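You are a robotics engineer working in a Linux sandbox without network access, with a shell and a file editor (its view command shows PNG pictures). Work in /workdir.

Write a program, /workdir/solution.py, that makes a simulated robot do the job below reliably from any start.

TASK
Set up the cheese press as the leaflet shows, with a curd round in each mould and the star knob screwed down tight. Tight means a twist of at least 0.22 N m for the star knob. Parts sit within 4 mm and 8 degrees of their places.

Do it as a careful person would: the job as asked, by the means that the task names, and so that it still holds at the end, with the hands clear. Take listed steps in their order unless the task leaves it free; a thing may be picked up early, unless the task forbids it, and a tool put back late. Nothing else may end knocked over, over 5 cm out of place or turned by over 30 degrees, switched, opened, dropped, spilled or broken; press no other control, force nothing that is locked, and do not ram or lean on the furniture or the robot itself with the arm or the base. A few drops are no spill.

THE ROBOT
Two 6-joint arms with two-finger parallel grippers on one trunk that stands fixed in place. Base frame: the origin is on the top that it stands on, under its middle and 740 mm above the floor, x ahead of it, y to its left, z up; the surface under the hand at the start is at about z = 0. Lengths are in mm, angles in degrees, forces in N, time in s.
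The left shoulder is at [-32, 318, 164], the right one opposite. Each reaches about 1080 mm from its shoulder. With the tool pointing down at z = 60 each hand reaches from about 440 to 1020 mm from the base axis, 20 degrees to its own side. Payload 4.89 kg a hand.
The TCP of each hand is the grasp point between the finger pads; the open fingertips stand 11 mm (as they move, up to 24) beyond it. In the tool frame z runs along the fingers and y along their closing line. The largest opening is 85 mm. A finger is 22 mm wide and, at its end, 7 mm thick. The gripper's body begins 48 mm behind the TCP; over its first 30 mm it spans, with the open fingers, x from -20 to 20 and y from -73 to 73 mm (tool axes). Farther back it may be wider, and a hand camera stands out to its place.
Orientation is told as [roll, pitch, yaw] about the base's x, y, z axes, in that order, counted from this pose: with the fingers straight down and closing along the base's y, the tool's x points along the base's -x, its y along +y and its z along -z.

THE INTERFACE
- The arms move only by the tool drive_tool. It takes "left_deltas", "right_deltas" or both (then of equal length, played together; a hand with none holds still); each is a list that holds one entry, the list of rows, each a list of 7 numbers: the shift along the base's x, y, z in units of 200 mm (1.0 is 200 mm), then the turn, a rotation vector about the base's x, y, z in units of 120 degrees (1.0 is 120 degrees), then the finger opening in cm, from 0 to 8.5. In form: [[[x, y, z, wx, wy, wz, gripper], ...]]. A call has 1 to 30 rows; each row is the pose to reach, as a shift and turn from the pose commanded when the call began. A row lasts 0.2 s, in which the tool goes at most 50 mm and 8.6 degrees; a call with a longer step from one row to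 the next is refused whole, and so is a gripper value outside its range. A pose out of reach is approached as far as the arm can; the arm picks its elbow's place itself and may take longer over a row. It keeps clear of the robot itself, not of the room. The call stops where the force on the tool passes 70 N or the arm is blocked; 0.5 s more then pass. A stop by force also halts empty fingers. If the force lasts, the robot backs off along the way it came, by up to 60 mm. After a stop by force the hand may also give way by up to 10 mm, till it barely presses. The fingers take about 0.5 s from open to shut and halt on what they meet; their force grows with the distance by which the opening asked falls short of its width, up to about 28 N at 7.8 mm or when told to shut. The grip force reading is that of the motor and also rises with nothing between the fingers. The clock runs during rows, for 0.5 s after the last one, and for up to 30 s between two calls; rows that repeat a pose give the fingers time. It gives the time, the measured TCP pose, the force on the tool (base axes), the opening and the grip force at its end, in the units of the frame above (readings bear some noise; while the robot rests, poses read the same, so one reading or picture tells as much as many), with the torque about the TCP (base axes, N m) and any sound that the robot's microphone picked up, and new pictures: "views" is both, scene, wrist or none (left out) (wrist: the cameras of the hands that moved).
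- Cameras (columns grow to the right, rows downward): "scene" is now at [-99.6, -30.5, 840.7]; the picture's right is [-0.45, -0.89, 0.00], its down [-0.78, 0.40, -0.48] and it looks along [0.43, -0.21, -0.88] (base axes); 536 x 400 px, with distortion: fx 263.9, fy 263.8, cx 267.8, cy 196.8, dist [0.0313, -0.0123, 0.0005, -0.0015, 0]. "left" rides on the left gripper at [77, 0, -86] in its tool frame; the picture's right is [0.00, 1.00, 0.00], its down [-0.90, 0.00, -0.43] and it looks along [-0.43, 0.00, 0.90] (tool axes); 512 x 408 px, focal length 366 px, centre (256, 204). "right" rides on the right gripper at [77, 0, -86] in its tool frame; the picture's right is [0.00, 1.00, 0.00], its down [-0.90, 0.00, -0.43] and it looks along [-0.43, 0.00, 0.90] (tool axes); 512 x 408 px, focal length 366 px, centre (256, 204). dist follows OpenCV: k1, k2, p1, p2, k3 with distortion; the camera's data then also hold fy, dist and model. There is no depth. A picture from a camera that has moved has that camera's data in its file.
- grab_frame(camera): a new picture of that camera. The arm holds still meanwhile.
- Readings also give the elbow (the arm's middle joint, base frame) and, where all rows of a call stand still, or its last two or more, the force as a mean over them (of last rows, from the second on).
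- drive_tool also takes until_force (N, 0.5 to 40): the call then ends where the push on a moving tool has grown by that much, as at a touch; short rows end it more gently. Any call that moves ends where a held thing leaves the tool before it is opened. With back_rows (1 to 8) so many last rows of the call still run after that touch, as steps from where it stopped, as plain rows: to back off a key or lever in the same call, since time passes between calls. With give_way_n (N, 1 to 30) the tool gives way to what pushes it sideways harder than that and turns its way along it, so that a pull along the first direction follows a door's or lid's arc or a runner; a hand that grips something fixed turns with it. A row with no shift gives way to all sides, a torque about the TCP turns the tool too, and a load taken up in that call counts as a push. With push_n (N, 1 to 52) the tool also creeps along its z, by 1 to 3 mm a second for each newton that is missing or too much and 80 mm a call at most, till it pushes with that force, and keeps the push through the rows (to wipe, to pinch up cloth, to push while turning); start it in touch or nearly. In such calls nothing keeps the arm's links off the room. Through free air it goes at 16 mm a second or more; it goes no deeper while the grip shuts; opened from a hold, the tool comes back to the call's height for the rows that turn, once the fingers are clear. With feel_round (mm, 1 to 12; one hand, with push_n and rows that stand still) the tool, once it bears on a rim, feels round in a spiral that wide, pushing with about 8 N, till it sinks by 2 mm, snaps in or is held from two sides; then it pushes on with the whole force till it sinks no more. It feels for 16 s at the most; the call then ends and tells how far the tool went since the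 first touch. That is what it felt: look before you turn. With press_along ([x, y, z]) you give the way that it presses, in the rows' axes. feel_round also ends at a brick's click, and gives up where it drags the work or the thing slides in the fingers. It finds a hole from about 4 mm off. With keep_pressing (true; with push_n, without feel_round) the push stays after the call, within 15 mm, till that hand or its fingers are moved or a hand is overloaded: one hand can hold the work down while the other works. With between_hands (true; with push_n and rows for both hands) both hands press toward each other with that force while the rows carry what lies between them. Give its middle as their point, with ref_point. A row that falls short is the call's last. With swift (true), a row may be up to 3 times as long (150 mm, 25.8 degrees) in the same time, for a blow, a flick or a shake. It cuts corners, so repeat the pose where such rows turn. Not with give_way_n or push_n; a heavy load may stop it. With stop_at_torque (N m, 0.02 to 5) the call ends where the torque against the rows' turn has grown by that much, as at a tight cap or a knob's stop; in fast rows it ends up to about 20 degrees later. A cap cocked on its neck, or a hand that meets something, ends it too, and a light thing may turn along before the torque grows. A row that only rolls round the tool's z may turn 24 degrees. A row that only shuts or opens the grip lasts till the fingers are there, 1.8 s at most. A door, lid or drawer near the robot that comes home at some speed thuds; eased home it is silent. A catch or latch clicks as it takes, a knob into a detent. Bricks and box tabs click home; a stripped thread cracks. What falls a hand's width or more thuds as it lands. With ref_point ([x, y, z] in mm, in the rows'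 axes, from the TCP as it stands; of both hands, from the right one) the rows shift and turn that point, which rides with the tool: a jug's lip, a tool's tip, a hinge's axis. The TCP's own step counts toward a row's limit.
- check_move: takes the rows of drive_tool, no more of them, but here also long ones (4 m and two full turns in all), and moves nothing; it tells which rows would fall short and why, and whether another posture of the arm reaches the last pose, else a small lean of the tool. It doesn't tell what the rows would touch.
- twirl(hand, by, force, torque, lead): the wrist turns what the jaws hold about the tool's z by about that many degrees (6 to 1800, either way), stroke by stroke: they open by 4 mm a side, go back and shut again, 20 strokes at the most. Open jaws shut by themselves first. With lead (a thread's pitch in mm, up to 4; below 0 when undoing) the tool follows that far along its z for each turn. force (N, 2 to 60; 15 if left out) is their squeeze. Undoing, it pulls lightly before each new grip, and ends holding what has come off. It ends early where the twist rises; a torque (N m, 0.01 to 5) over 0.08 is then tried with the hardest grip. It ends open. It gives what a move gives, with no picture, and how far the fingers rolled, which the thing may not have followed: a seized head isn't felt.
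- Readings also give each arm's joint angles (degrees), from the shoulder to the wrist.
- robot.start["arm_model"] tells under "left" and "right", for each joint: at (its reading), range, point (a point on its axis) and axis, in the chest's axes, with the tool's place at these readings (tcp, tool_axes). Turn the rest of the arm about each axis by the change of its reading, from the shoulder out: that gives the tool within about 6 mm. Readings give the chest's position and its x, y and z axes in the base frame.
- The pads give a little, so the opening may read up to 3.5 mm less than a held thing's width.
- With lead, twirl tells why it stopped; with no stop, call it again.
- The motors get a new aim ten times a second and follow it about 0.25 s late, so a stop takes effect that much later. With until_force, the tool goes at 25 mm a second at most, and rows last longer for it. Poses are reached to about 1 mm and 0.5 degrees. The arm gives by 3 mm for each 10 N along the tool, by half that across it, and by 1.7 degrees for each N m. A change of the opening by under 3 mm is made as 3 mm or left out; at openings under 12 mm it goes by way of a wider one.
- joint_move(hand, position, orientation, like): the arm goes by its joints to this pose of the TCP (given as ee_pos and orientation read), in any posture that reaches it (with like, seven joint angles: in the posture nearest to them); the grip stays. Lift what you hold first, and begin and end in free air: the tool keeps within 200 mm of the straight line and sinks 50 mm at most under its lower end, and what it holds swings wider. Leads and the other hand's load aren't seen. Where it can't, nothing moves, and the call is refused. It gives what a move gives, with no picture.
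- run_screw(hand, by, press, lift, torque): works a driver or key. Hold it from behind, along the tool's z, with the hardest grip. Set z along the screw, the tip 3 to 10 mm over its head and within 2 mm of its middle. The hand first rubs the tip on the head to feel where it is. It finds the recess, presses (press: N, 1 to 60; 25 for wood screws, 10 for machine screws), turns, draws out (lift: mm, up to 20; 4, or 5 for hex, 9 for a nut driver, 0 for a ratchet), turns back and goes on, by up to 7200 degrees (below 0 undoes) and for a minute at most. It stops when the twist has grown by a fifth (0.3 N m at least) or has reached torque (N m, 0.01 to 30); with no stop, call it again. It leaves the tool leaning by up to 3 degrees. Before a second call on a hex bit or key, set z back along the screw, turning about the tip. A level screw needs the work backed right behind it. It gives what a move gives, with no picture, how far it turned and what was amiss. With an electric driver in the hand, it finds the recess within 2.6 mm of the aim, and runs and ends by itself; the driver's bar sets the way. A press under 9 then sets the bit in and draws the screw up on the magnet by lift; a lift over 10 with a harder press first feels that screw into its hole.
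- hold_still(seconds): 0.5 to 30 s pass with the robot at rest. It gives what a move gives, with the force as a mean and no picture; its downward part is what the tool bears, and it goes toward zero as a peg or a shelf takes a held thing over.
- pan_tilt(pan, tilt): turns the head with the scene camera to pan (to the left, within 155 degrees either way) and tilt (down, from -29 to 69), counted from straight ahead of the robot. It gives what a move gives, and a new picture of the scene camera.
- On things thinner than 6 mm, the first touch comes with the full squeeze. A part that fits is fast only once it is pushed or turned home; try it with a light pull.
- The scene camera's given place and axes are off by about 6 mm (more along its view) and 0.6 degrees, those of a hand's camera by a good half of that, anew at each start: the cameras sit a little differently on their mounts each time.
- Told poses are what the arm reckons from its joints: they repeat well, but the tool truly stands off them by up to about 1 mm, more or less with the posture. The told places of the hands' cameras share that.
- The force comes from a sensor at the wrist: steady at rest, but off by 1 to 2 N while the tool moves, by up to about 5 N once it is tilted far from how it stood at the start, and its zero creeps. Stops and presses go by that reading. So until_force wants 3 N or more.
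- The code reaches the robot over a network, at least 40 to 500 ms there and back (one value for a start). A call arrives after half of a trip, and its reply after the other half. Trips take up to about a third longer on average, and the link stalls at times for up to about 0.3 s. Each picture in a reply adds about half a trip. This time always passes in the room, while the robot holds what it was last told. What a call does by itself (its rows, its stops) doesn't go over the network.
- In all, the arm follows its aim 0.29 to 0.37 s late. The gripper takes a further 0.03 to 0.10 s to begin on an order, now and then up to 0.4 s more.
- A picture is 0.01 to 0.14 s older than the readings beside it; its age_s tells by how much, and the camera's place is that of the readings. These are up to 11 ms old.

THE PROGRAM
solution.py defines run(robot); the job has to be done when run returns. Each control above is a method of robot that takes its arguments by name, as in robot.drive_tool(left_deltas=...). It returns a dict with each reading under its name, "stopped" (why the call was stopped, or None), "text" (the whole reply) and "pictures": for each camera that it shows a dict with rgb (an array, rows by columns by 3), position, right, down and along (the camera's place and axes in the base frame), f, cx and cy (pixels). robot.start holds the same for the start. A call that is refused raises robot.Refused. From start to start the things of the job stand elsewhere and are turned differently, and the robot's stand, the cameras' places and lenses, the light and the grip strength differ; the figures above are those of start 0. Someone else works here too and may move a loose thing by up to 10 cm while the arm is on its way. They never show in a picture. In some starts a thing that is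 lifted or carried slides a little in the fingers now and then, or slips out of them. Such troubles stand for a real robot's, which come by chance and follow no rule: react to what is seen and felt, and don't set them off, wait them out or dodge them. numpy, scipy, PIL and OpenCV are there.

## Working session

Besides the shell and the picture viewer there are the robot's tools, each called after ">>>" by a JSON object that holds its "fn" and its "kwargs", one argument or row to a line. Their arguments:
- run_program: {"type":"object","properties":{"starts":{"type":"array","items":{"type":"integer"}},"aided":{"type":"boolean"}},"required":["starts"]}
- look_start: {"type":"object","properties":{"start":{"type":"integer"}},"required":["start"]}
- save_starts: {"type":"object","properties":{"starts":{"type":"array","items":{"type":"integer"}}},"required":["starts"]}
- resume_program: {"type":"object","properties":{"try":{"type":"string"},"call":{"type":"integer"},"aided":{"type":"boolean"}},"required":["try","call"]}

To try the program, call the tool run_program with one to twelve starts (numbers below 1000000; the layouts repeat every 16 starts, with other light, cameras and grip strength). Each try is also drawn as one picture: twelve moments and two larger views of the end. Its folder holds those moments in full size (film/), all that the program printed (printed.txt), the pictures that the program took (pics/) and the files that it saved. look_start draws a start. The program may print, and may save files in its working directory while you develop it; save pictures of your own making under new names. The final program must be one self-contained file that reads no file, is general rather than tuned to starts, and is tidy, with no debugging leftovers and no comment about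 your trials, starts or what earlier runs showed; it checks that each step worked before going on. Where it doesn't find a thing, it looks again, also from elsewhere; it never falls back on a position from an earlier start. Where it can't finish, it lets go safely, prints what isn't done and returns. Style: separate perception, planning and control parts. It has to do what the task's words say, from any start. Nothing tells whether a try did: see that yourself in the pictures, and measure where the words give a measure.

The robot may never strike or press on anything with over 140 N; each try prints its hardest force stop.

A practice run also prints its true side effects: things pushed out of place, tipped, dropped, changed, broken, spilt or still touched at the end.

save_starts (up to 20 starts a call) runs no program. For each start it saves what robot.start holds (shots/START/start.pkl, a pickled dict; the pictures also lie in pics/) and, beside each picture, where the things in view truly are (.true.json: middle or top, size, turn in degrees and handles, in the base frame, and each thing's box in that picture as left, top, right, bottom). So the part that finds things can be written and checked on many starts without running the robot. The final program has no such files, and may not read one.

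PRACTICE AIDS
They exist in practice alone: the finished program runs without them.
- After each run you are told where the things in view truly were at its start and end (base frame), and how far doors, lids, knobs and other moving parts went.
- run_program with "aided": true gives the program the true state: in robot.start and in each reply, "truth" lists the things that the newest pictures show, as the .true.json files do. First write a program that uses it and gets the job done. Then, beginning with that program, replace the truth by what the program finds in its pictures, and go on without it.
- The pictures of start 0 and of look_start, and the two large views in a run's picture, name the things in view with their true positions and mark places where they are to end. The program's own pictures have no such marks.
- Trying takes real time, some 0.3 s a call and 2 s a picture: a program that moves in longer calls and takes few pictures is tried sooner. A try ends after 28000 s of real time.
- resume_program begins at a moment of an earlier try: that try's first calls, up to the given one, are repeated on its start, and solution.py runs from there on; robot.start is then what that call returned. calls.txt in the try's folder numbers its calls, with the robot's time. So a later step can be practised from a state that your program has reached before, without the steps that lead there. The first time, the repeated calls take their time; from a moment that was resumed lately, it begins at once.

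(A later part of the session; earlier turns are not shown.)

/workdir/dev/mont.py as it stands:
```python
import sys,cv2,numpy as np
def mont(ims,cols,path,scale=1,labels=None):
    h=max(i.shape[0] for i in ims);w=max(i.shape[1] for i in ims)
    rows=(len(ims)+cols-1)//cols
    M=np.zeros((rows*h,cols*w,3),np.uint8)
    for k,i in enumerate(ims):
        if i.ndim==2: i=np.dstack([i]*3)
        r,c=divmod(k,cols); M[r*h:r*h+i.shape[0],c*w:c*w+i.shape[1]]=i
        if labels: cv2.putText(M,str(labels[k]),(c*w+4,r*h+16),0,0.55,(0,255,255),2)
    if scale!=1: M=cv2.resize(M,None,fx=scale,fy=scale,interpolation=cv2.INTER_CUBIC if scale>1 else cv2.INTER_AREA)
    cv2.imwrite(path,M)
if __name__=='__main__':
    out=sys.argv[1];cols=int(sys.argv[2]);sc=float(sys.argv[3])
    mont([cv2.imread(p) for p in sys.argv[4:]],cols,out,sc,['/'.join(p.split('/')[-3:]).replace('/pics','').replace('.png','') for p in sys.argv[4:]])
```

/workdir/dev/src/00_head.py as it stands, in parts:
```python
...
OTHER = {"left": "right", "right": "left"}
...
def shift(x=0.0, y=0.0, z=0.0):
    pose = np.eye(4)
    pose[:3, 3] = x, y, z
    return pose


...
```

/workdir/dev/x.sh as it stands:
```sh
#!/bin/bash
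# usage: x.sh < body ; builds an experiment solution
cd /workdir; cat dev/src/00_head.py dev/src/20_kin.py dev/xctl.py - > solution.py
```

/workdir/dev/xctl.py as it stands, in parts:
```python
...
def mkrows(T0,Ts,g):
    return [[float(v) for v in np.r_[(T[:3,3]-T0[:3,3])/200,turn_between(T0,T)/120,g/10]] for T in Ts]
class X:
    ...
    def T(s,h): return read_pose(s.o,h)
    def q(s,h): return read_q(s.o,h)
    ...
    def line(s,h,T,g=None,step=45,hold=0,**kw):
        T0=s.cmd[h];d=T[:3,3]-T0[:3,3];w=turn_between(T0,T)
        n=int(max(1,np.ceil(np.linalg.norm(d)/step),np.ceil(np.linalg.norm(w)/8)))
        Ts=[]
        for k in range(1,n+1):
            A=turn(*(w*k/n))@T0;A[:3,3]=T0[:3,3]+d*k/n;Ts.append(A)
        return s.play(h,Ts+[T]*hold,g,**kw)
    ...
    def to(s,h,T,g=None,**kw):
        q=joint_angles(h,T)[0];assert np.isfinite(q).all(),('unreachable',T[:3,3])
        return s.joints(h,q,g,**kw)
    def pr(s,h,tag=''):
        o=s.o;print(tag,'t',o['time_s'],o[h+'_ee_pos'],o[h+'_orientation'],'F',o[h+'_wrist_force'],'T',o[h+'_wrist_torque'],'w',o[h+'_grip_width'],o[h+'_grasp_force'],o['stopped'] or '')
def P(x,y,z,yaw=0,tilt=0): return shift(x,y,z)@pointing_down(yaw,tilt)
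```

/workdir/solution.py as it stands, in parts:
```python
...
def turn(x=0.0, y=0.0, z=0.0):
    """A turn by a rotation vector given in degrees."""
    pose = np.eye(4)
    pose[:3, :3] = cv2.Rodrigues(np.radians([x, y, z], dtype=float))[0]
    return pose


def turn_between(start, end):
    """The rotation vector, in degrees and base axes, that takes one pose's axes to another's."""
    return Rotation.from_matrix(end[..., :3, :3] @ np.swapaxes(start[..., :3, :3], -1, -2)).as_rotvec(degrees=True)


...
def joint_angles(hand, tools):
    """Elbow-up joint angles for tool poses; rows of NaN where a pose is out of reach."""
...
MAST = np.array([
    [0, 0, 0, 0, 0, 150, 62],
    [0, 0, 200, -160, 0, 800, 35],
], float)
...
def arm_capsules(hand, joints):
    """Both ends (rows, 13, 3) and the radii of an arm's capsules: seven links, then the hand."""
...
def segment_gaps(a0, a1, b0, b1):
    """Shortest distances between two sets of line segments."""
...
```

>>> {"fn": "run_program", "kwargs": {
  "starts": [8],
  "aided": true
}}

```text
start 8: the program ran to its end; ended at 67 s after 29 calls; force stops 0; side effects: none; picture: runs/006_start8/film.png
truly, at the start (base frame, mm): drip pan middle [248.0, 253.0, 12.0], turned 4.0 degrees; cheese mould middle [238.0, 366.0, 28.0], turned 82.0 degrees; curd round middle [125.0, -177.0, 29.0], turned -91.0 degrees; wooden follower middle [102.0, 14.0, 26.0], turned -83.0 degrees; cheese mould middle [467.0, 245.0, 28.0], turned -91.0 degrees; curd round middle [105.0, 95.0, 23.0], turned 159.0 degrees; wooden follower middle [260.0, -179.0, 26.0], turned -89.0 degrees; press bar middle [436.0, 36.0, 8.0], turned -145.0 degrees; press spring middle [357.0, -85.0, 15.0], turned 29.0 degrees; thrust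 washer middle [525.0, -255.0, 5.0], turned 8.0 degrees; star knob middle [268.0, -306.0, 11.0], turned -139.0 degrees; leaflet middle [672.0, 103.0, 133.0], turned -78.0 degrees; mortar middle [769.0, -545.0, 45.0], turned -20.0 degrees; drying board middle [354.0, -220.0, 14.0], turned -90.0 degrees
truly, at the end (base frame, mm): drip pan middle [326.0, 240.0, 12.0], turned 2.0 degrees; curd round middle [125.0, -177.0, 29.0], turned -91.0 degrees; wooden follower middle [102.0, 14.0, 26.0], turned -83.0 degrees; cheese mould middle [467.0, 245.0, 28.0], turned -91.0 degrees; curd round middle [105.0, 96.0, 23.0], turned 159.0 degrees; wooden follower middle [260.0, -179.0, 26.0], turned -89.0 degrees; press bar middle [436.0, 36.0, 8.0], turned -145.0 degrees; press spring middle [357.0, -85.0, 15.0], turned 29.0 degrees; thrust washer middle [525.0, -255.0, 5.0], turned 8.0 degrees; star knob middle [268.0, -306.0, 11.0], turned -139.0 degrees; press base middle [234.0, 50.0, 91.0], turned -90.0 degrees; cheese slate middle [147.0, -193.0, 3.0], turned -100.0 degrees; mortar middle [769.0, -545.0, 45.0], turned -20.0 degrees; drying board middle [354.0, -220.0, 14.0], turned -90.0 degrees
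] [0.1, -0.2, 94.0] F [0.2, -0.2, 0.3] T [0.02, 0.02, 0.01] w 0.0 22.2 
 t 12.7 [346.1, 260.2, 41.0] [0.1, 0.3, 94.0] F [0.1, -0.1, 0.0] T [0.0, 0.03, 0.01] w 0.0 22.5 
 t 15.8 [345.8, 260.1, 119.6] [0.1, 0.3, 94.0] F [0.0, 0.2, -0.3] T [-0.02, 0.01, 0.02] w 0.0 22.1 
 t 20.2 [345.8, 260.1, 119.6] [0.1, 0.3, 94.0] F [0.3, 0.0, -0.4] T [0.01, 0.05, 0.03] w 0.0 22.5 
[{'name': 'drip pan', 'centre': [325.0, 242.0, 12.0], 'size': [200.0, 92.0, 24.0], 'yaw': 2.0, 'tilt': 0, 'foot_top_z': [0.0, 24.0]}]
 t 23.2 [345.9, 259.9, 239.6] [0.1, 0.3, 94.0] F [0.5, 0.1, -0.2] T [-0.02, 0.09, 0.0] w 0.0 21.9 
 t 26.5 [345.8, 260.0, 239.3] [0.2, 0.3, 133.9] F [0.5, -0.1, -0.2] T [0.0, 0.09, -0.01] w 0.0 22.0 
 t 29.9 [345.8, 259.9, 239.1] [0.1, 0.3, 94.2] F [0.2, 0.3, -0.4] T [-0.04, 0.04, 0.01] w 0.0 22.7 
[{'name': 'drip pan', 'centre': [325.0, 242.0, 12.0], 'size': [200.0, 92.0, 24.0], 'yaw': 2.0, 'tilt': 0, 'foot_top_z': [0.0, 24.0]}]
 t 32.4 [346.0, 259.7, 55.1] [0.2, 0.2, 94.2] F [0.1, 0.2, 0.7] T [-0.04, 0.03, 0.03] w 0.0 21.6 
  stop: stopped in row 6 (left hand): the force on the tool changed by as much as was asked; the commanded pose now lies on the row's line, as far along as the tool got 5.0
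 t 34.8 [345.9, 260.0, 36.0] [0.1, 0.3, 94.2] F [0.5, 0.3, 1.3] T [-0.06, 0.02, 0.04] w 0.0 22.1 stopped in row 6 (left hand): the force on the tool changed by as much as was asked; the commanded pose now lies on the row's line, as far along as the tool got
open t 36.6 [345.8, 260.1, 36.4] [0.1, 0.3, 94.2] F [0.1, 0.3, 1.5] T [-0.02, 0.02, 0.03] w 13.9 0.1 
 t 38.3 [345.5, 259.8, 139.9] [-0.3, -0.2, 93.7] F [0.7, 0.0, -0.8] T [0.02, 0.09, 0.02] w 13.9 0.0 
  gap 80.0
  gap 66.0
 t 51.2 [105.1, 94.4, 51.9] [-0.1, -0.2, -90.0] F [0.1, 0.5, 0.4] T [-0.07, 0.02, 0.01] w 70.4 0.0 
g55 t 53.3 [105.2, 94.6, 51.7] [-0.1, -0.2, -89.9] F [0.2, 0.1, 0.6] T [-0.01, 0.04, 0.01] w 55.3 0.0 
g51 t 55.3 [105.2, 94.6, 51.7] [-0.1, -0.2, -89.9] F [0.0, 0.0, 0.5] T [0.0, 0.0, 0.01] w 51.2 0.1 
g48 t 57.2 [105.1, 94.6, 51.7] [-0.1, -0.2, -89.9] F [0.2, 0.0, 0.4] T [0.01, 0.05, 0.01] w 48.5 0.4 
g45 t 59.0 [105.2, 94.6, 52.0] [-0.1, -0.3, -90.0] F [0.0, 0.1, 1.4] T [0.0, 0.0, 0.01] w 45.2 1.3 
lift t 61.1 [104.8, 95.1, 100.1] [-0.1, -0.2, -89.9] F [0.0, 0.3, -0.9] T [-0.05, 0.0, -0.01] w 44.9 1.0 
 t 63.0 [105.1, 94.7, 51.9] [-0.1, -0.2, -90.0] F [0.1, 0.1, -0.1] T [-0.02, 0.01, 0.02] w 44.9 1.4 
 t 65.0 [105.0, 94.9, 51.9] [-0.1, -0.3, -89.9] F [0.2, 0.0, 0.6] T [0.0, 0.04, 0.02] w 60.0 0.2
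```

```bash
cd /workdir; python3 dev/mont.py view/a.png 4 0.9 $(ls runs/006_start8/pics/*left.png | grep -v 000_) $(ls runs/006_start8/pics/*scene.png | tail -1)
```

```text
(no output)
```

View /workdir/view/a.png

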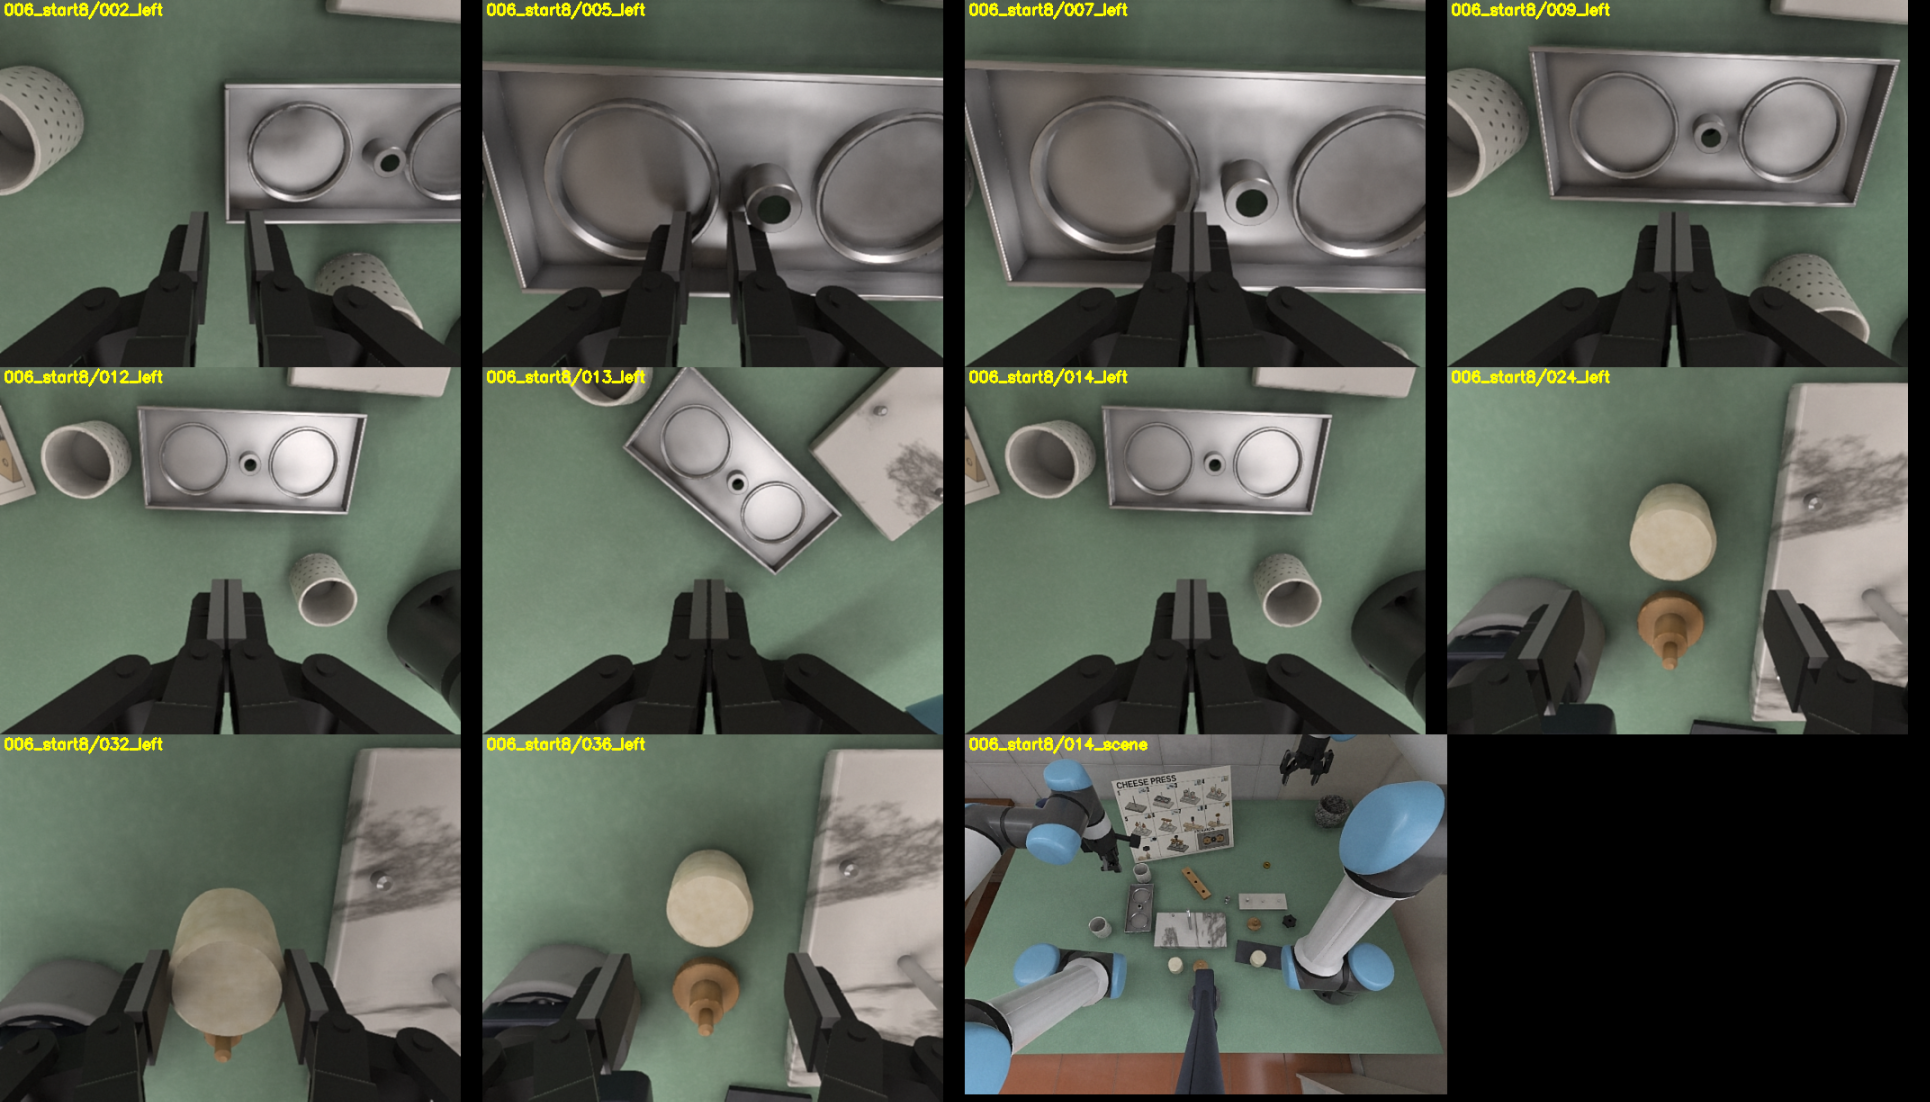

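```bash
cd /workdir
cat >> dev/xctl.py <<'E'
def truth(x,name,near=None):
    o=x.r.grab_frame(camera='scene');c=[t for t in o['truth'] if t['name']==name]
    if near is not None: c.sort(key=lambda t:np.hypot(t['centre'][0]-near[0],t['centre'][1]-near[1]))
    if not c: print('no',name);return None
    t=c[0];print('   truth',name,t['centre'],t['yaw'],t['tilt'],t['foot_top_z']);return t
E
dev/x.sh <<'E'
def run(robot):
    x=X(robot);h='left'
    x.line('left',shift(z=60)@x.T('left'))
    c=np.array([248,253]);a=np.radians(4);e=c+98.75*np.array([np.cos(a),np.sin(a)])
    x.to(h,P(*e,120,94),g=14)
    for z in (100,80,60):
        x.line(h,P(*e,z,94));x.pr(h);t=truth(x,'drip pan')
    x.line(h,P(*e,130,94))
    c=np.array(t['centre'][:2]);a=np.radians(t['yaw']);e=c-98.75*np.array([np.cos(a),np.sin(a)]);y=t['yaw']-90
    x.to(h,P(*e,130,y),views='wrist')
    x.line(h,P(*e,50,y));x.pr(h)
    x.line(h,P(*e,29,y),until_force=5,step=4,views='wrist');x.pr(h)
    x.line(h,x.cmd[h],g=0,hold=2);x.pr(h,'closed')
    x.line(h,P(*e,41,y),step=5,hold=3,views='wrist');x.pr(h)
    x.line(h,P(*e,120,y),step=15,hold=3,views='wrist');x.pr(h)
    x.o=robot.hold_still(seconds=3);x.pr(h)
    truth(x,'drip pan')
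    x.line(h,P(*e,240,y),step=45,hold=3,views='wrist');x.pr(h)
    x.line(h,P(*e,240,y+40),step=45,hold=3,views='wrist');x.pr(h)
    x.line(h,P(*e,240,y),step=45,hold=3,views='wrist');x.pr(h)
    truth(x,'drip pan')
E
```

```text
(no output)
```

>>> {"fn": "run_program", "kwargs": {
  "starts": [8],
  "aided": true
}}

```text
start 8: the program ran to its end; ended at 41 s after 22 calls; force stops 0; side effects: none; picture: runs/007_start8/film.png
truly, at the start (base frame, mm): drip pan middle [248.0, 253.0, 12.0], turned 4.0 degrees; cheese mould middle [238.0, 366.0, 28.0], turned 82.0 degrees; curd round middle [125.0, -177.0, 29.0], turned -91.0 degrees; wooden follower middle [102.0, 14.0, 26.0], turned -83.0 degrees; cheese mould middle [467.0, 245.0, 28.0], turned -91.0 degrees; curd round middle [105.0, 95.0, 23.0], turned 159.0 degrees; wooden follower middle [260.0, -179.0, 26.0], turned -89.0 degrees; press bar middle [436.0, 36.0, 8.0], turned -145.0 degrees; press spring middle [357.0, -85.0, 15.0], turned 29.0 degrees; thrust washer middle [525.0, -255.0, 5.0], turned 8.0 degrees; star knob middle [268.0, -306.0, 11.0], turned -139.0 degrees; leaflet middle [672.0, 103.0, 133.0], turned -78.0 degrees; mortar middle [769.0, -545.0, 45.0], turned -20.0 degrees; drying board middle [354.0, -220.0, 14.0], turned -90.0 degrees
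truly, at the end (base frame, mm): drip pan middle [248.0, 253.0, 12.0], turned 4.0 degrees; cheese mould middle [238.0, 366.0, 28.0], turned 82.0 degrees; curd round middle [125.0, -177.0, 29.0], turned -91.0 degrees; wooden follower middle [102.0, 14.0, 26.0], turned -83.0 degrees; cheese mould middle [467.0, 245.0, 28.0], turned -91.0 degrees; curd round middle [105.0, 95.0, 23.0], turned 159.0 degrees; wooden follower middle [260.0, -179.0, 26.0], turned -89.0 degrees; press bar middle [436.0, 36.0, 8.0], turned -145.0 degrees; press spring middle [357.0, -85.0, 15.0], turned 29.0 degrees; thrust washer middle [525.0, -255.0, 5.0], turned 8.0 degrees; star knob middle [268.0, -306.0, 11.0], turned -139.0 degrees; press base middle [234.0, 50.0, 91.0], turned -90.0 degrees; mortar middle [769.0, -545.0, 45.0], turned -20.0 degrees; drying board middle [354.0, -220.0, 14.0], turned -90.0 degrees
  gap 80.0
 t 6.2 [346.3, 260.2, 100.1] [0.0, -0.3, 94.0] F [0.3, 0.3, 0.3] T [-0.04, 0.04, 0.0] w 13.9 0.1 
   truth drip pan [248.0, 253.0, 12.0] 4.0 0 [0.0, 24.0]
 t 8.2 [346.4, 260.1, 79.8] [0.0, -0.2, 94.0] F [0.2, 0.0, 0.4] T [-0.01, 0.03, 0.0] w 14.5 0.0 
   truth drip pan [248.0, 253.0, 12.0] 4.0 0 [0.0, 24.0]
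 t 10.2 [346.4, 260.1, 60.5] [0.0, -0.3, 94.0] F [-0.1, 0.0, 0.7] T [-0.01, 0.01, 0.03] w 14.5 0.0 
   truth drip pan [248.0, 253.0, 12.0] 4.0 0 [0.0, 24.0]
  gap 15.0
  stop: None 80.5
 t 20.8 [152.1, 246.1, 130.5] [-0.1, -0.2, -83.4] F [0.9, 0.1, -0.2] T [0.0, 0.12, 0.02] w 14.5 0.2 
  stop: None 101.5
 t 22.0 [152.1, 246.1, 130.5] [-0.1, -0.2, -83.4] F [0.4, 0.0, 0.0] T [0.02, 0.05, 0.02] w 14.5 0.0 
closed t 24.1 [152.1, 246.1, 130.5] [-0.1, -0.2, -83.4] F [0.8, -0.2, 0.1] T [0.05, 0.1, 0.02] w 0.0 22.4 
  stop: None 88.0
 t 25.4 [151.9, 246.1, 129.0] [-0.1, -0.2, -83.4] F [0.4, 0.0, 0.1] T [-0.02, 0.07, 0.02] w 0.0 22.8 
  stop: None 9.4
 t 26.9 [152.0, 246.1, 129.1] [-0.1, -0.2, -83.4] F [0.2, 0.0, 0.4] T [-0.01, 0.04, 0.02] w 0.0 22.8 
 t 31.1 [152.0, 246.1, 129.1] [-0.1, -0.2, -83.4] F [0.4, -0.2, -0.1] T [0.0, 0.07, 0.03] w 0.0 23.1 
   truth drip pan [248.0, 253.0, 12.0] 4.0 0 [0.0, 24.0]
 t 34.1 [149.7, 246.1, 239.8] [0.0, 0.1, -86.0] F [-0.1, 0.3, -0.1] T [-0.06, -0.01, -0.02] w 0.0 22.2 
 t 37.2 [149.8, 246.2, 239.7] [0.0, 0.1, -46.1] F [0.4, -0.1, -0.6] T [0.01, 0.08, 0.03] w 0.0 22.2 
 t 40.3 [149.8, 246.1, 239.5] [0.0, 0.1, -85.7] F [-0.3, 0.2, -0.4] T [-0.04, -0.05, 0.01] w 0.0 22.2 
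   truth drip pan [248.0, 253.0, 12.0] 4.0 0 [0.0, 24.0]
```

```bash
cd /workdir; head -12 runs/007_start8/printed.txt; python3 dev/mont.py view/a.png 4 0.8 $(ls runs/007_start8/pics/*left.png | grep -v 000_) $(ls runs/007_start8/pics/*scene.png | tail -1)
```

```text
  gap 80.0
 t 6.2 [346.3, 260.2, 100.1] [0.0, -0.3, 94.0] F [0.3, 0.3, 0.3] T [-0.04, 0.04, 0.0] w 13.9 0.1 
   truth drip pan [248.0, 253.0, 12.0] 4.0 0 [0.0, 24.0]
 t 8.2 [346.4, 260.1, 79.8] [0.0, -0.2, 94.0] F [0.2, 0.0, 0.4] T [-0.01, 0.03, 0.0] w 14.5 0.0 
   truth drip pan [248.0, 253.0, 12.0] 4.0 0 [0.0, 24.0]
 t 10.2 [346.4, 260.1, 60.5] [0.0, -0.3, 94.0] F [-0.1, 0.0, 0.7] T [-0.01, 0.01, 0.03] w 14.5 0.0 
   truth drip pan [248.0, 253.0, 12.0] 4.0 0 [0.0, 24.0]
  gap 15.0
  stop: None 80.5
 t 20.8 [152.1, 246.1, 130.5] [-0.1, -0.2, -83.4] F [0.9, 0.1, -0.2] T [0.0, 0.12, 0.02] w 14.5 0.2 
  stop: None 101.5
 t 22.0 [152.1, 246.1, 130.5] [-0.1, -0.2, -83.4] F [0.4, 0.0, 0.0] T [0.02, 0.05, 0.02] w 14.5 0.0 
```

View /workdir/view/a.png

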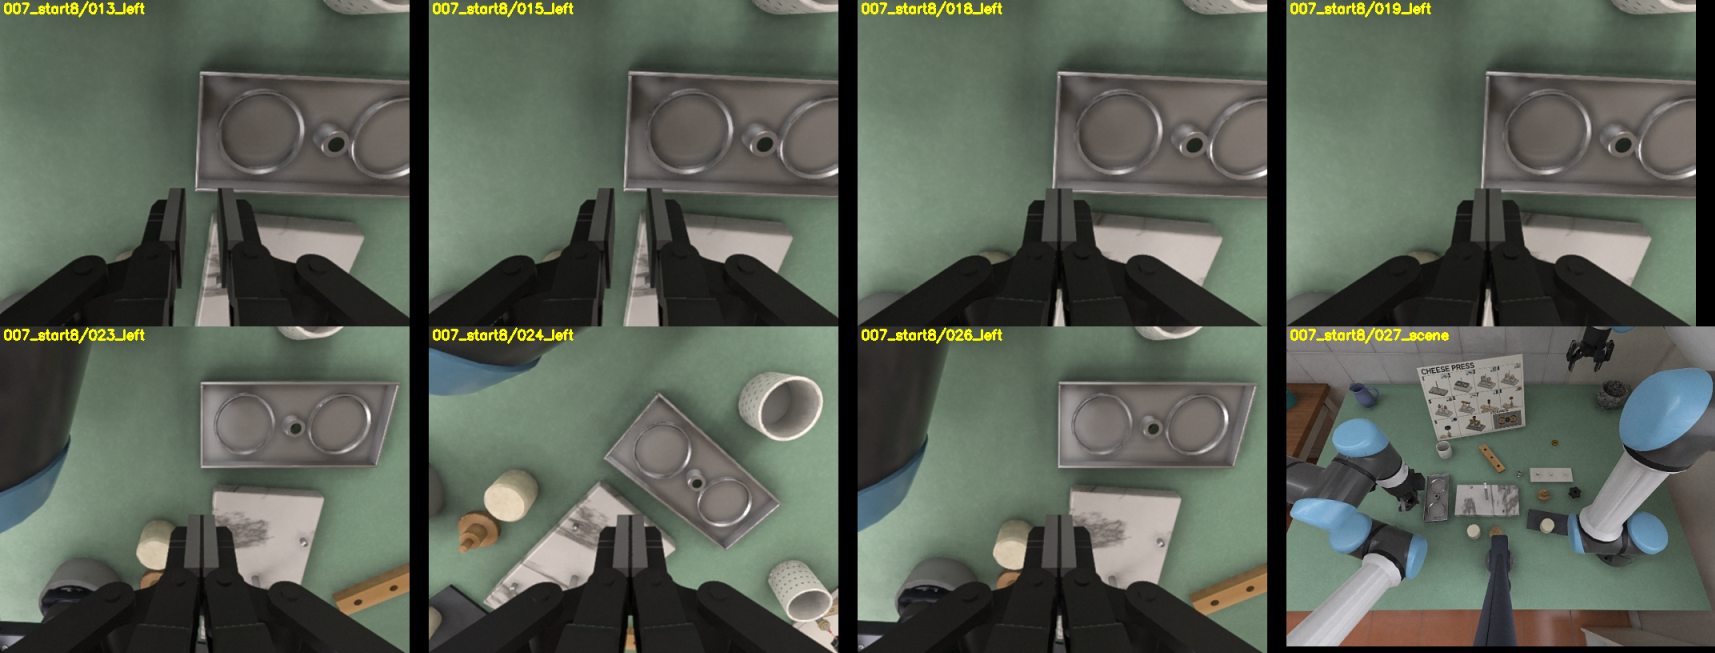

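```bash
cd /workdir; dev/x.sh <<'E'
import re,pickle
def probe(x,h,T):
    o=x.r.check_move(**{h+'_deltas':[mkrows(x.cmd[h],[T],x.g[h])]})
    return dict(h=h,T0=x.cmd[h],T=T,q0=x.q(h),qo=x.q(OTHER[h]),text=o['text'],g=x.g[h])
def run(robot):
    x=X(robot);h='left'
    x.line('left',shift(z=60)@x.T('left'))
    t=truth(x,'drip pan')
    for k in range(2):
        c=np.array(t['centre'][:2]);a=np.radians(t['yaw']);e=c+98.75*np.array([np.cos(a),np.sin(a)]);y=t['yaw']+90
        x.to(h,P(*e,130,y),g=14)
        x.line(h,P(*e,50,y));x.pr(h)
        x.line(h,P(*e,29,y),until_force=5,step=4,views='wrist');x.pr(h)
        t2=truth(x,'drip pan')
        if t2['centre']==t['centre']: break
        t=t2;x.line(h,P(*e,130,y))
    x.line(h,x.cmd[h],g=0,hold=2);x.pr(h,'closed')
    x.line(h,P(*e,41,y),step=5,hold=3,views='wrist');x.pr(h)
    x.line(h,P(*e,120,y),step=15,hold=3,views='wrist');x.pr(h)
    x.o=robot.hold_still(seconds=3);x.pr(h)
    truth(x,'drip pan')
    x.line(h,P(*e,240,y),step=45,hold=3,views='wrist');x.pr(h)
    x.line(h,P(*e,240,y-40),step=45,hold=3,views='wrist');x.pr(h)
    x.line(h,P(*e,240,y),step=45,hold=3,views='wrist');x.pr(h)
    truth(x,'drip pan')
    x.line(h,P(*e,55,y));x.line(h,P(*e,29,y),until_force=8,step=4);x.line(h,x.cmd[h],g=14,hold=2);x.line(h,P(*e,330,y),g=14)
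    x.to(h,P(400,300,330,0),g=60)
    rng=np.random.default_rng(1);out=[]
    h='right';x.line(h,shift(z=60)@x.T(h))
    for yaw in (90,0,170):
        x.to(h,P(200,-150,330,yaw),g=60)
        for k in range(30):
            T=P(*rng.uniform([-80,-60,20],[60,40,200]),yaw+rng.uniform(-50,20),rng.uniform(-15,15));out.append(probe(x,h,T))
        for k in range(30):
            T=P(*rng.uniform([0,-480,20],[150,-250,250]),yaw+rng.uniform(-50,20),rng.uniform(-15,15));out.append(probe(x,h,T))
    x.to(h,P(380,-420,330,0),g=60)
    h='left'
    for yaw in (-90,0):
        x.to(h,P(350,0,330,yaw),g=60)
        for k in range(30):
            T=P(*rng.uniform([0,-500,20],[350,-250,350]),yaw+rng.uniform(-50,50),rng.uniform(-15,15));out.append(probe(x,h,T))
    pickle.dump(out,open('probe.pkl','wb'))
E
```

```text
(no output)
```

>>> {"fn": "run_program", "kwargs": {
  "starts": [8],
  "aided": true
}}

```text
start 8: the program ran to its end; ended at 189 s after 269 calls; force stops 0; side effects: none; picture: runs/008_start8/film.png
truly, at the start (base frame, mm): drip pan middle [248.0, 253.0, 12.0], turned 4.0 degrees; cheese mould middle [238.0, 366.0, 28.0], turned 82.0 degrees; curd round middle [125.0, -177.0, 29.0], turned -91.0 degrees; wooden follower middle [102.0, 14.0, 26.0], turned -83.0 degrees; cheese mould middle [467.0, 245.0, 28.0], turned -91.0 degrees; curd round middle [105.0, 95.0, 23.0], turned 159.0 degrees; wooden follower middle [260.0, -179.0, 26.0], turned -89.0 degrees; press bar middle [436.0, 36.0, 8.0], turned -145.0 degrees; press spring middle [357.0, -85.0, 15.0], turned 29.0 degrees; thrust washer middle [525.0, -255.0, 5.0], turned 8.0 degrees; star knob middle [268.0, -306.0, 11.0], turned -139.0 degrees; leaflet middle [672.0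, 103.0, 133.0], turned -78.0 degrees; mortar middle [769.0, -545.0, 45.0], turned -20.0 degrees; drying board middle [354.0, -220.0, 14.0], turned -90.0 degrees
truly, at the end (base frame, mm): drip pan middle [246.0, 253.0, 12.0], turned 4.0 degrees; cheese mould middle [238.0, 366.0, 28.0], turned 82.0 degrees; curd round middle [125.0, -177.0, 29.0], turned -91.0 degrees; wooden follower middle [102.0, 14.0, 26.0], turned -83.0 degrees; cheese mould middle [467.0, 245.0, 28.0], turned -91.0 degrees; curd round middle [105.0, 95.0, 23.0], turned 159.0 degrees; wooden follower middle [260.0, -179.0, 26.0], turned -89.0 degrees; press bar middle [436.0, 36.0, 8.0], turned -145.0 degrees; press spring middle [357.0, -85.0, 15.0], turned 29.0 degrees; thrust washer middle [525.0, -255.0, 5.0], turned 8.0 degrees; star knob middle [268.0, -306.0, 11.0], turned -139.0 degrees; press base middle [234.0, 50.0, 91.0], turned -90.0 degrees; drying board middle [354.0, -220.0, 14.0], turned -90.0 degrees; leaflet middle [672.0, 103.0, 133.0], turned -78.0 degrees; cheese slate middle [147.0, -193.0, 3.0], turned -100.0 degrees
   truth drip pan [248.0, 253.0, 12.0] 4.0 0 [0.0, 24.0]
  gap 80.0
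 t 7.1 [346.5, 260.1, 50.1] [0.1, 0.2, 93.8] F [0.2, 0.3, 0.4] T [-0.06, 0.04, 0.02] w 13.9 0.1 
  stop: stopped in row 6 (left hand): the force on the tool changed by as much as was asked; the commanded pose now lies on the row's line, as far along as the tool got 1.6
 t 9.6 [347.0, 260.0, 30.5] [0.0, 0.2, 93.8] F [0.4, 0.0, 1.1] T [-0.01, 0.04, 0.02] w 13.6 0.0 stopped in row 6 (left hand): the force on the tool changed by as much as was asked; the commanded pose now lies on the row's line, as far along as the tool got
   truth drip pan [248.0, 253.0, 12.0] 4.0 0 [0.0, 24.0]
closed t 12.4 [345.9, 259.8, 30.6] [0.0, 0.2, 93.8] F [0.1, 0.0, 1.7] T [0.06, 0.12, 0.07] w 2.7 25.8 
 t 14.7 [345.4, 260.0, 41.5] [-0.2, -0.3, 94.3] F [0.1, -0.2, -2.5] T [0.04, -0.17, 0.0] w 3.2 25.6 
 t 17.8 [345.8, 260.2, 119.8] [-0.2, -0.3, 94.3] F [0.5, 0.2, -2.3] T [-0.01, -0.1, 0.02] w 3.2 25.8 
 t 22.0 [345.8, 260.2, 119.8] [-0.2, -0.3, 94.3] F [0.2, -0.1, -2.3] T [0.03, -0.15, 0.02] w 3.2 25.7 
   truth drip pan [247.0, 253.0, 98.0] 4.0 2 [83.0, 114.0]
 t 25.0 [346.0, 259.9, 240.2] [-0.2, -0.3, 94.3] F [0.2, 0.4, -2.5] T [-0.05, -0.15, 0.01] w 3.2 25.5 
 t 27.9 [346.4, 259.7, 240.0] [0.1, -0.2, 54.4] F [0.4, 0.3, -2.1] T [-0.16, -0.06, 0.02] w 3.2 25.6 
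 t 30.8 [346.1, 259.5, 240.3] [-0.1, -0.2, 94.2] F [0.0, 0.3, -1.4] T [-0.04, -0.17, 0.02] w 3.2 25.1 
   truth drip pan [248.0, 253.0, 218.0] 4.0 2 [203.0, 234.0]
  gap 80.0
  gap 80.0
  gap 80.0
  gap 80.0
  gap 80.0
  gap 80.0
  gap 80.0
```

```bash
cd /workdir; ls runs/008_start8; python3 dev/mont.py view/a.png 3 0.9 $(ls runs/008_start8/pics/*left.png | grep -v 000_)
```

```text
calls.txt
film
film.png
pics
printed.txt
probe.pkl
solution.py
```

View /workdir/view/a.png

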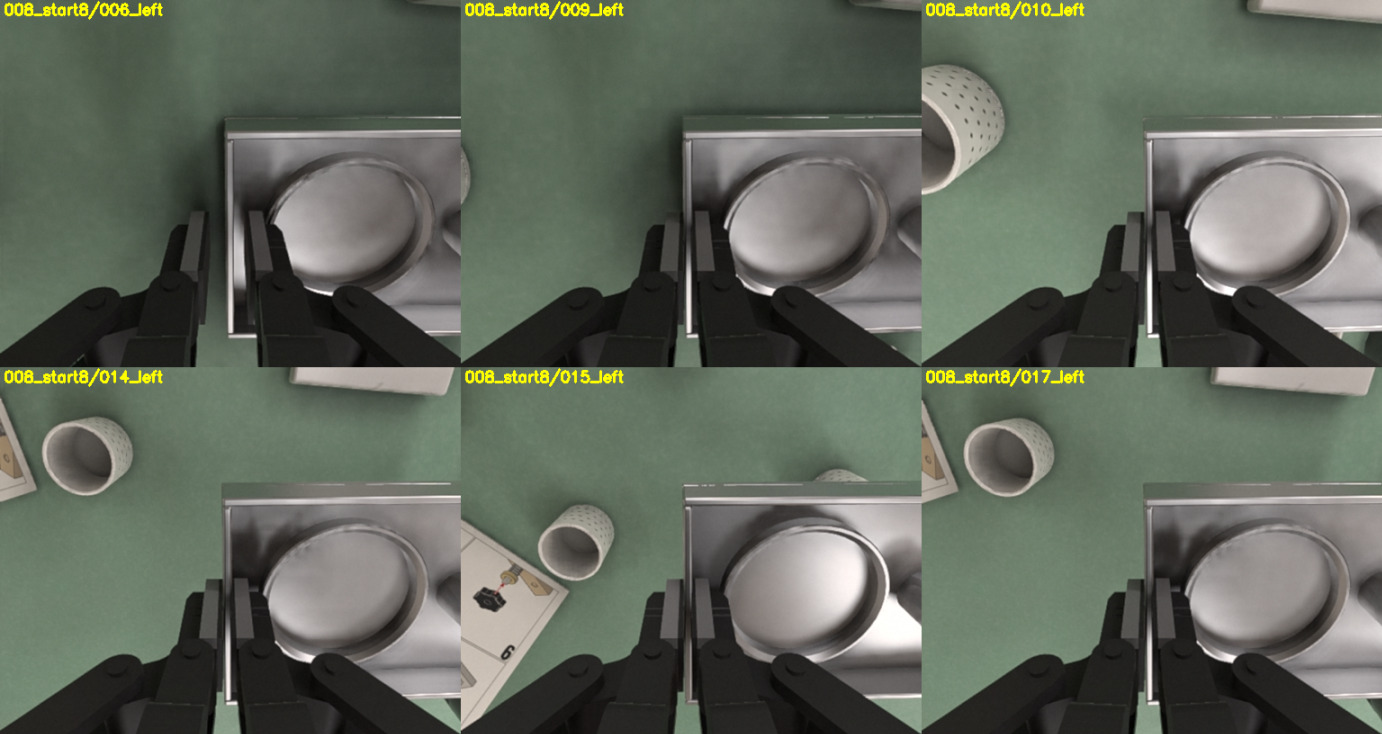

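```bash
cd /workdir
cat > dev/probe.py <<'E'
import sys,pickle,re;sys.path.insert(0,'/workdir')
from solution import *
import collections
D=pickle.load(open('/workdir/runs/008_start8/probe.pkl','rb'))
def along(d,s):
    w=turn_between(d['T0'],d['T']);A=turn(*(w*s))@d['T0'];A[:3,3]=d['T0'][:3,3]*(1-s)+d['T'][:3,3]*s;return A
def pairs(h,q,qo):
    a0,a1,r=arm_capsules(h,q);b0,b1,rb=arm_capsules(OTHER[h],qo)
    res=[]
    for nm,(c0,c1,rc),I,J in [('own',(a0[0],a1[0],r),range(6,13),range(3)),('mast',(MAST[:,:3],MAST[:,3:6],MAST[:,6]),range(1,13),range(len(MAST))),('oth',(b0[0],b1[0],rb),range(1,13),range(13))]:
        for i in I:
            for j in J: res.append((float(segment_gaps(a0[0,i],a1[0,i],c0[j],c1[j])-r[i]-rc[j]),nm,i,j))
    return sorted(res)
if __name__=='__main__':
  print(collections.Counter(re.sub(r'[-\d.]+','N',d['text'])[:110] for d in D))
  G=collections.defaultdict(list)
  for d in D:
    m=re.search(r'row 1: (.*?); short by ([\d.]+) mm',d['text'])
    L=np.linalg.norm(d['T'][:3,3]-d['T0'][:3,3])
    if m:
        q=joint_angles(d['h'],along(d,1-float(m[2])/L))
        if np.isnan(q).any(): G['nan '+m[1][-12:]].append(0);continue
        p=pairs(d['h'],q,d['qo'])[0];G[(m[1][-14:],)+p[1:]].append(round(p[0]))
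    else:
        best=(999,)
        for s in np.linspace(0,1,12):
            q=joint_angles(d['h'],along(d,s))
            if not np.isnan(q).any(): best=min(best,pairs(d['h'],q,d['qo'])[0])
        if best[0]<40: G[('ok',)+best[1:]].append(round(best[0]))
  for k in sorted(G,key=str): print(k,sorted(G[k]))
E
python3 dev/probe.py
```

```text
Counter({"right hand would fall short: row N (row N: the arm would meet the robot's body; short by N mm and N degrees; n": 160, 'left hand would fall short: row N (row N: the arm would meet the other arm; short by N mm and N degrees; no cl': 49, 'every row is in reach': 21, 'right hand would fall short: row N (row N: joint N at its end (N is at the shoulder); short by N mm and N degr': 8, "right hand would fall short: row N (row N: the arm can't take that pose from this posture; short by N mm and N": 2})
("e robot's body", 'mast', 10, 0) [-61, -58, -58, -55, -53, -50, -49, -46, -43, -42, -37, -34, -33, -31]
("e robot's body", 'mast', 10, 1) [-33]
("e robot's body", 'mast', 11, 1) [-41, -40, -36, -31, -30, -30, -28, -28, -26, -26, -25, -24, -23, -22, -21, -20]
("e robot's body", 'mast', 12, 0) [-58, -47, -45, -43]
("e robot's body", 'mast', 12, 1) [-45, -44, -43, -43, -41, -41, -41, -39, -39, -37, -34, -33, -31, -29]
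("e robot's body", 'mast', 7, 1) [-34, -30]
("e robot's body", 'mast', 8, 0) [-44]
("e robot's body", 'mast', 8, 1) [-41, -39, -34, -26, -26, -22]
("e robot's body", 'mast', 9, 0) [-63, -57, -57, -56, -56, -56, -55, -54, -52, -52, -52, -46, -45, -41, -39, -37, -37, -33]
("e robot's body", 'mast', 9, 1) [-49, -44, -44, -39, -38, -35, -31]
("e robot's body", 'own', 10, 1) [3, 5, 10, 11, 12, 12, 13, 13, 14, 14, 14, 14, 15, 16, 16, 16, 16, 16, 16, 16, 16, 17, 17, 17, 17, 17, 17, 17, 17, 17, 17, 18, 18, 18, 18, 18, 19, 19, 19, 19, 19, 20, 20, 20, 20, 21, 21, 21, 21, 21, 21, 21, 22, 22, 22, 23, 23, 23, 23, 24, 24, 25, 25]
("e robot's body", 'own', 11, 1) [16, 16, 18, 21, 21]
("e robot's body", 'own', 8, 1) [15]
("e robot's body", 'own', 9, 1) [2, 11, 11, 14, 15, 15, 15, 21]
(' the other arm', 'mast', 3, 1) [15]
(' the other arm', 'oth', 10, 1) [-1, 0, 4, 6, 6, 8, 14, 16, 19]
(' the other arm', 'oth', 10, 2) [-18, -17, -14, -12, -7, 19]
(' the other arm', 'oth', 11, 1) [7, 15, 17]
(' the other arm', 'oth', 11, 2) [-9, -8, -6, -5, -5, 23, 23, 23, 25]
(' the other arm', 'oth', 12, 1) [8]
(' the other arm', 'oth', 6, 11) [-5]
(' the other arm', 'oth', 6, 4) [-7, -5]
(' the other arm', 'oth', 6, 6) [-6, -3, -2, -1, 2]
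(' the other arm', 'oth', 6, 8) [-11]
(' the other arm', 'oth', 7, 6) [5]
(' the other arm', 'oth', 8, 1) [-1]
(' the other arm', 'oth', 8, 9) [-13]
(' the other arm', 'oth', 9, 1) [0, 0, 21]
(' the other arm', 'oth', 9, 2) [4, 16, 16, 16, 19]
('m this posture', 'own', 10, 1) [21]
('m this posture', 'own', 10, 2) [37]
('ok', 'mast', 10, 0) [-48, -42, -36]
('ok', 'mast', 12, 0) [-18]
('ok', 'mast', 12, 1) [-37]
('ok', 'mast', 3, 1) [2]
('ok', 'mast', 9, 0) [-57, -36]
('ok', 'oth', 10, 1) [15]
('ok', 'oth', 11, 2) [12]
('ok', 'oth', 12, 8) [20]
('ok', 'oth', 6, 4) [-7]
('ok', 'oth', 6, 6) [17, 18, 23]
('ok', 'oth', 6, 8) [28]
('ok', 'oth', 7, 6) [39]
('ok', 'own', 10, 1) [13, 37]
nan he shoulder) [0, 0, 0, 0, 0, 0, 0, 0]
```

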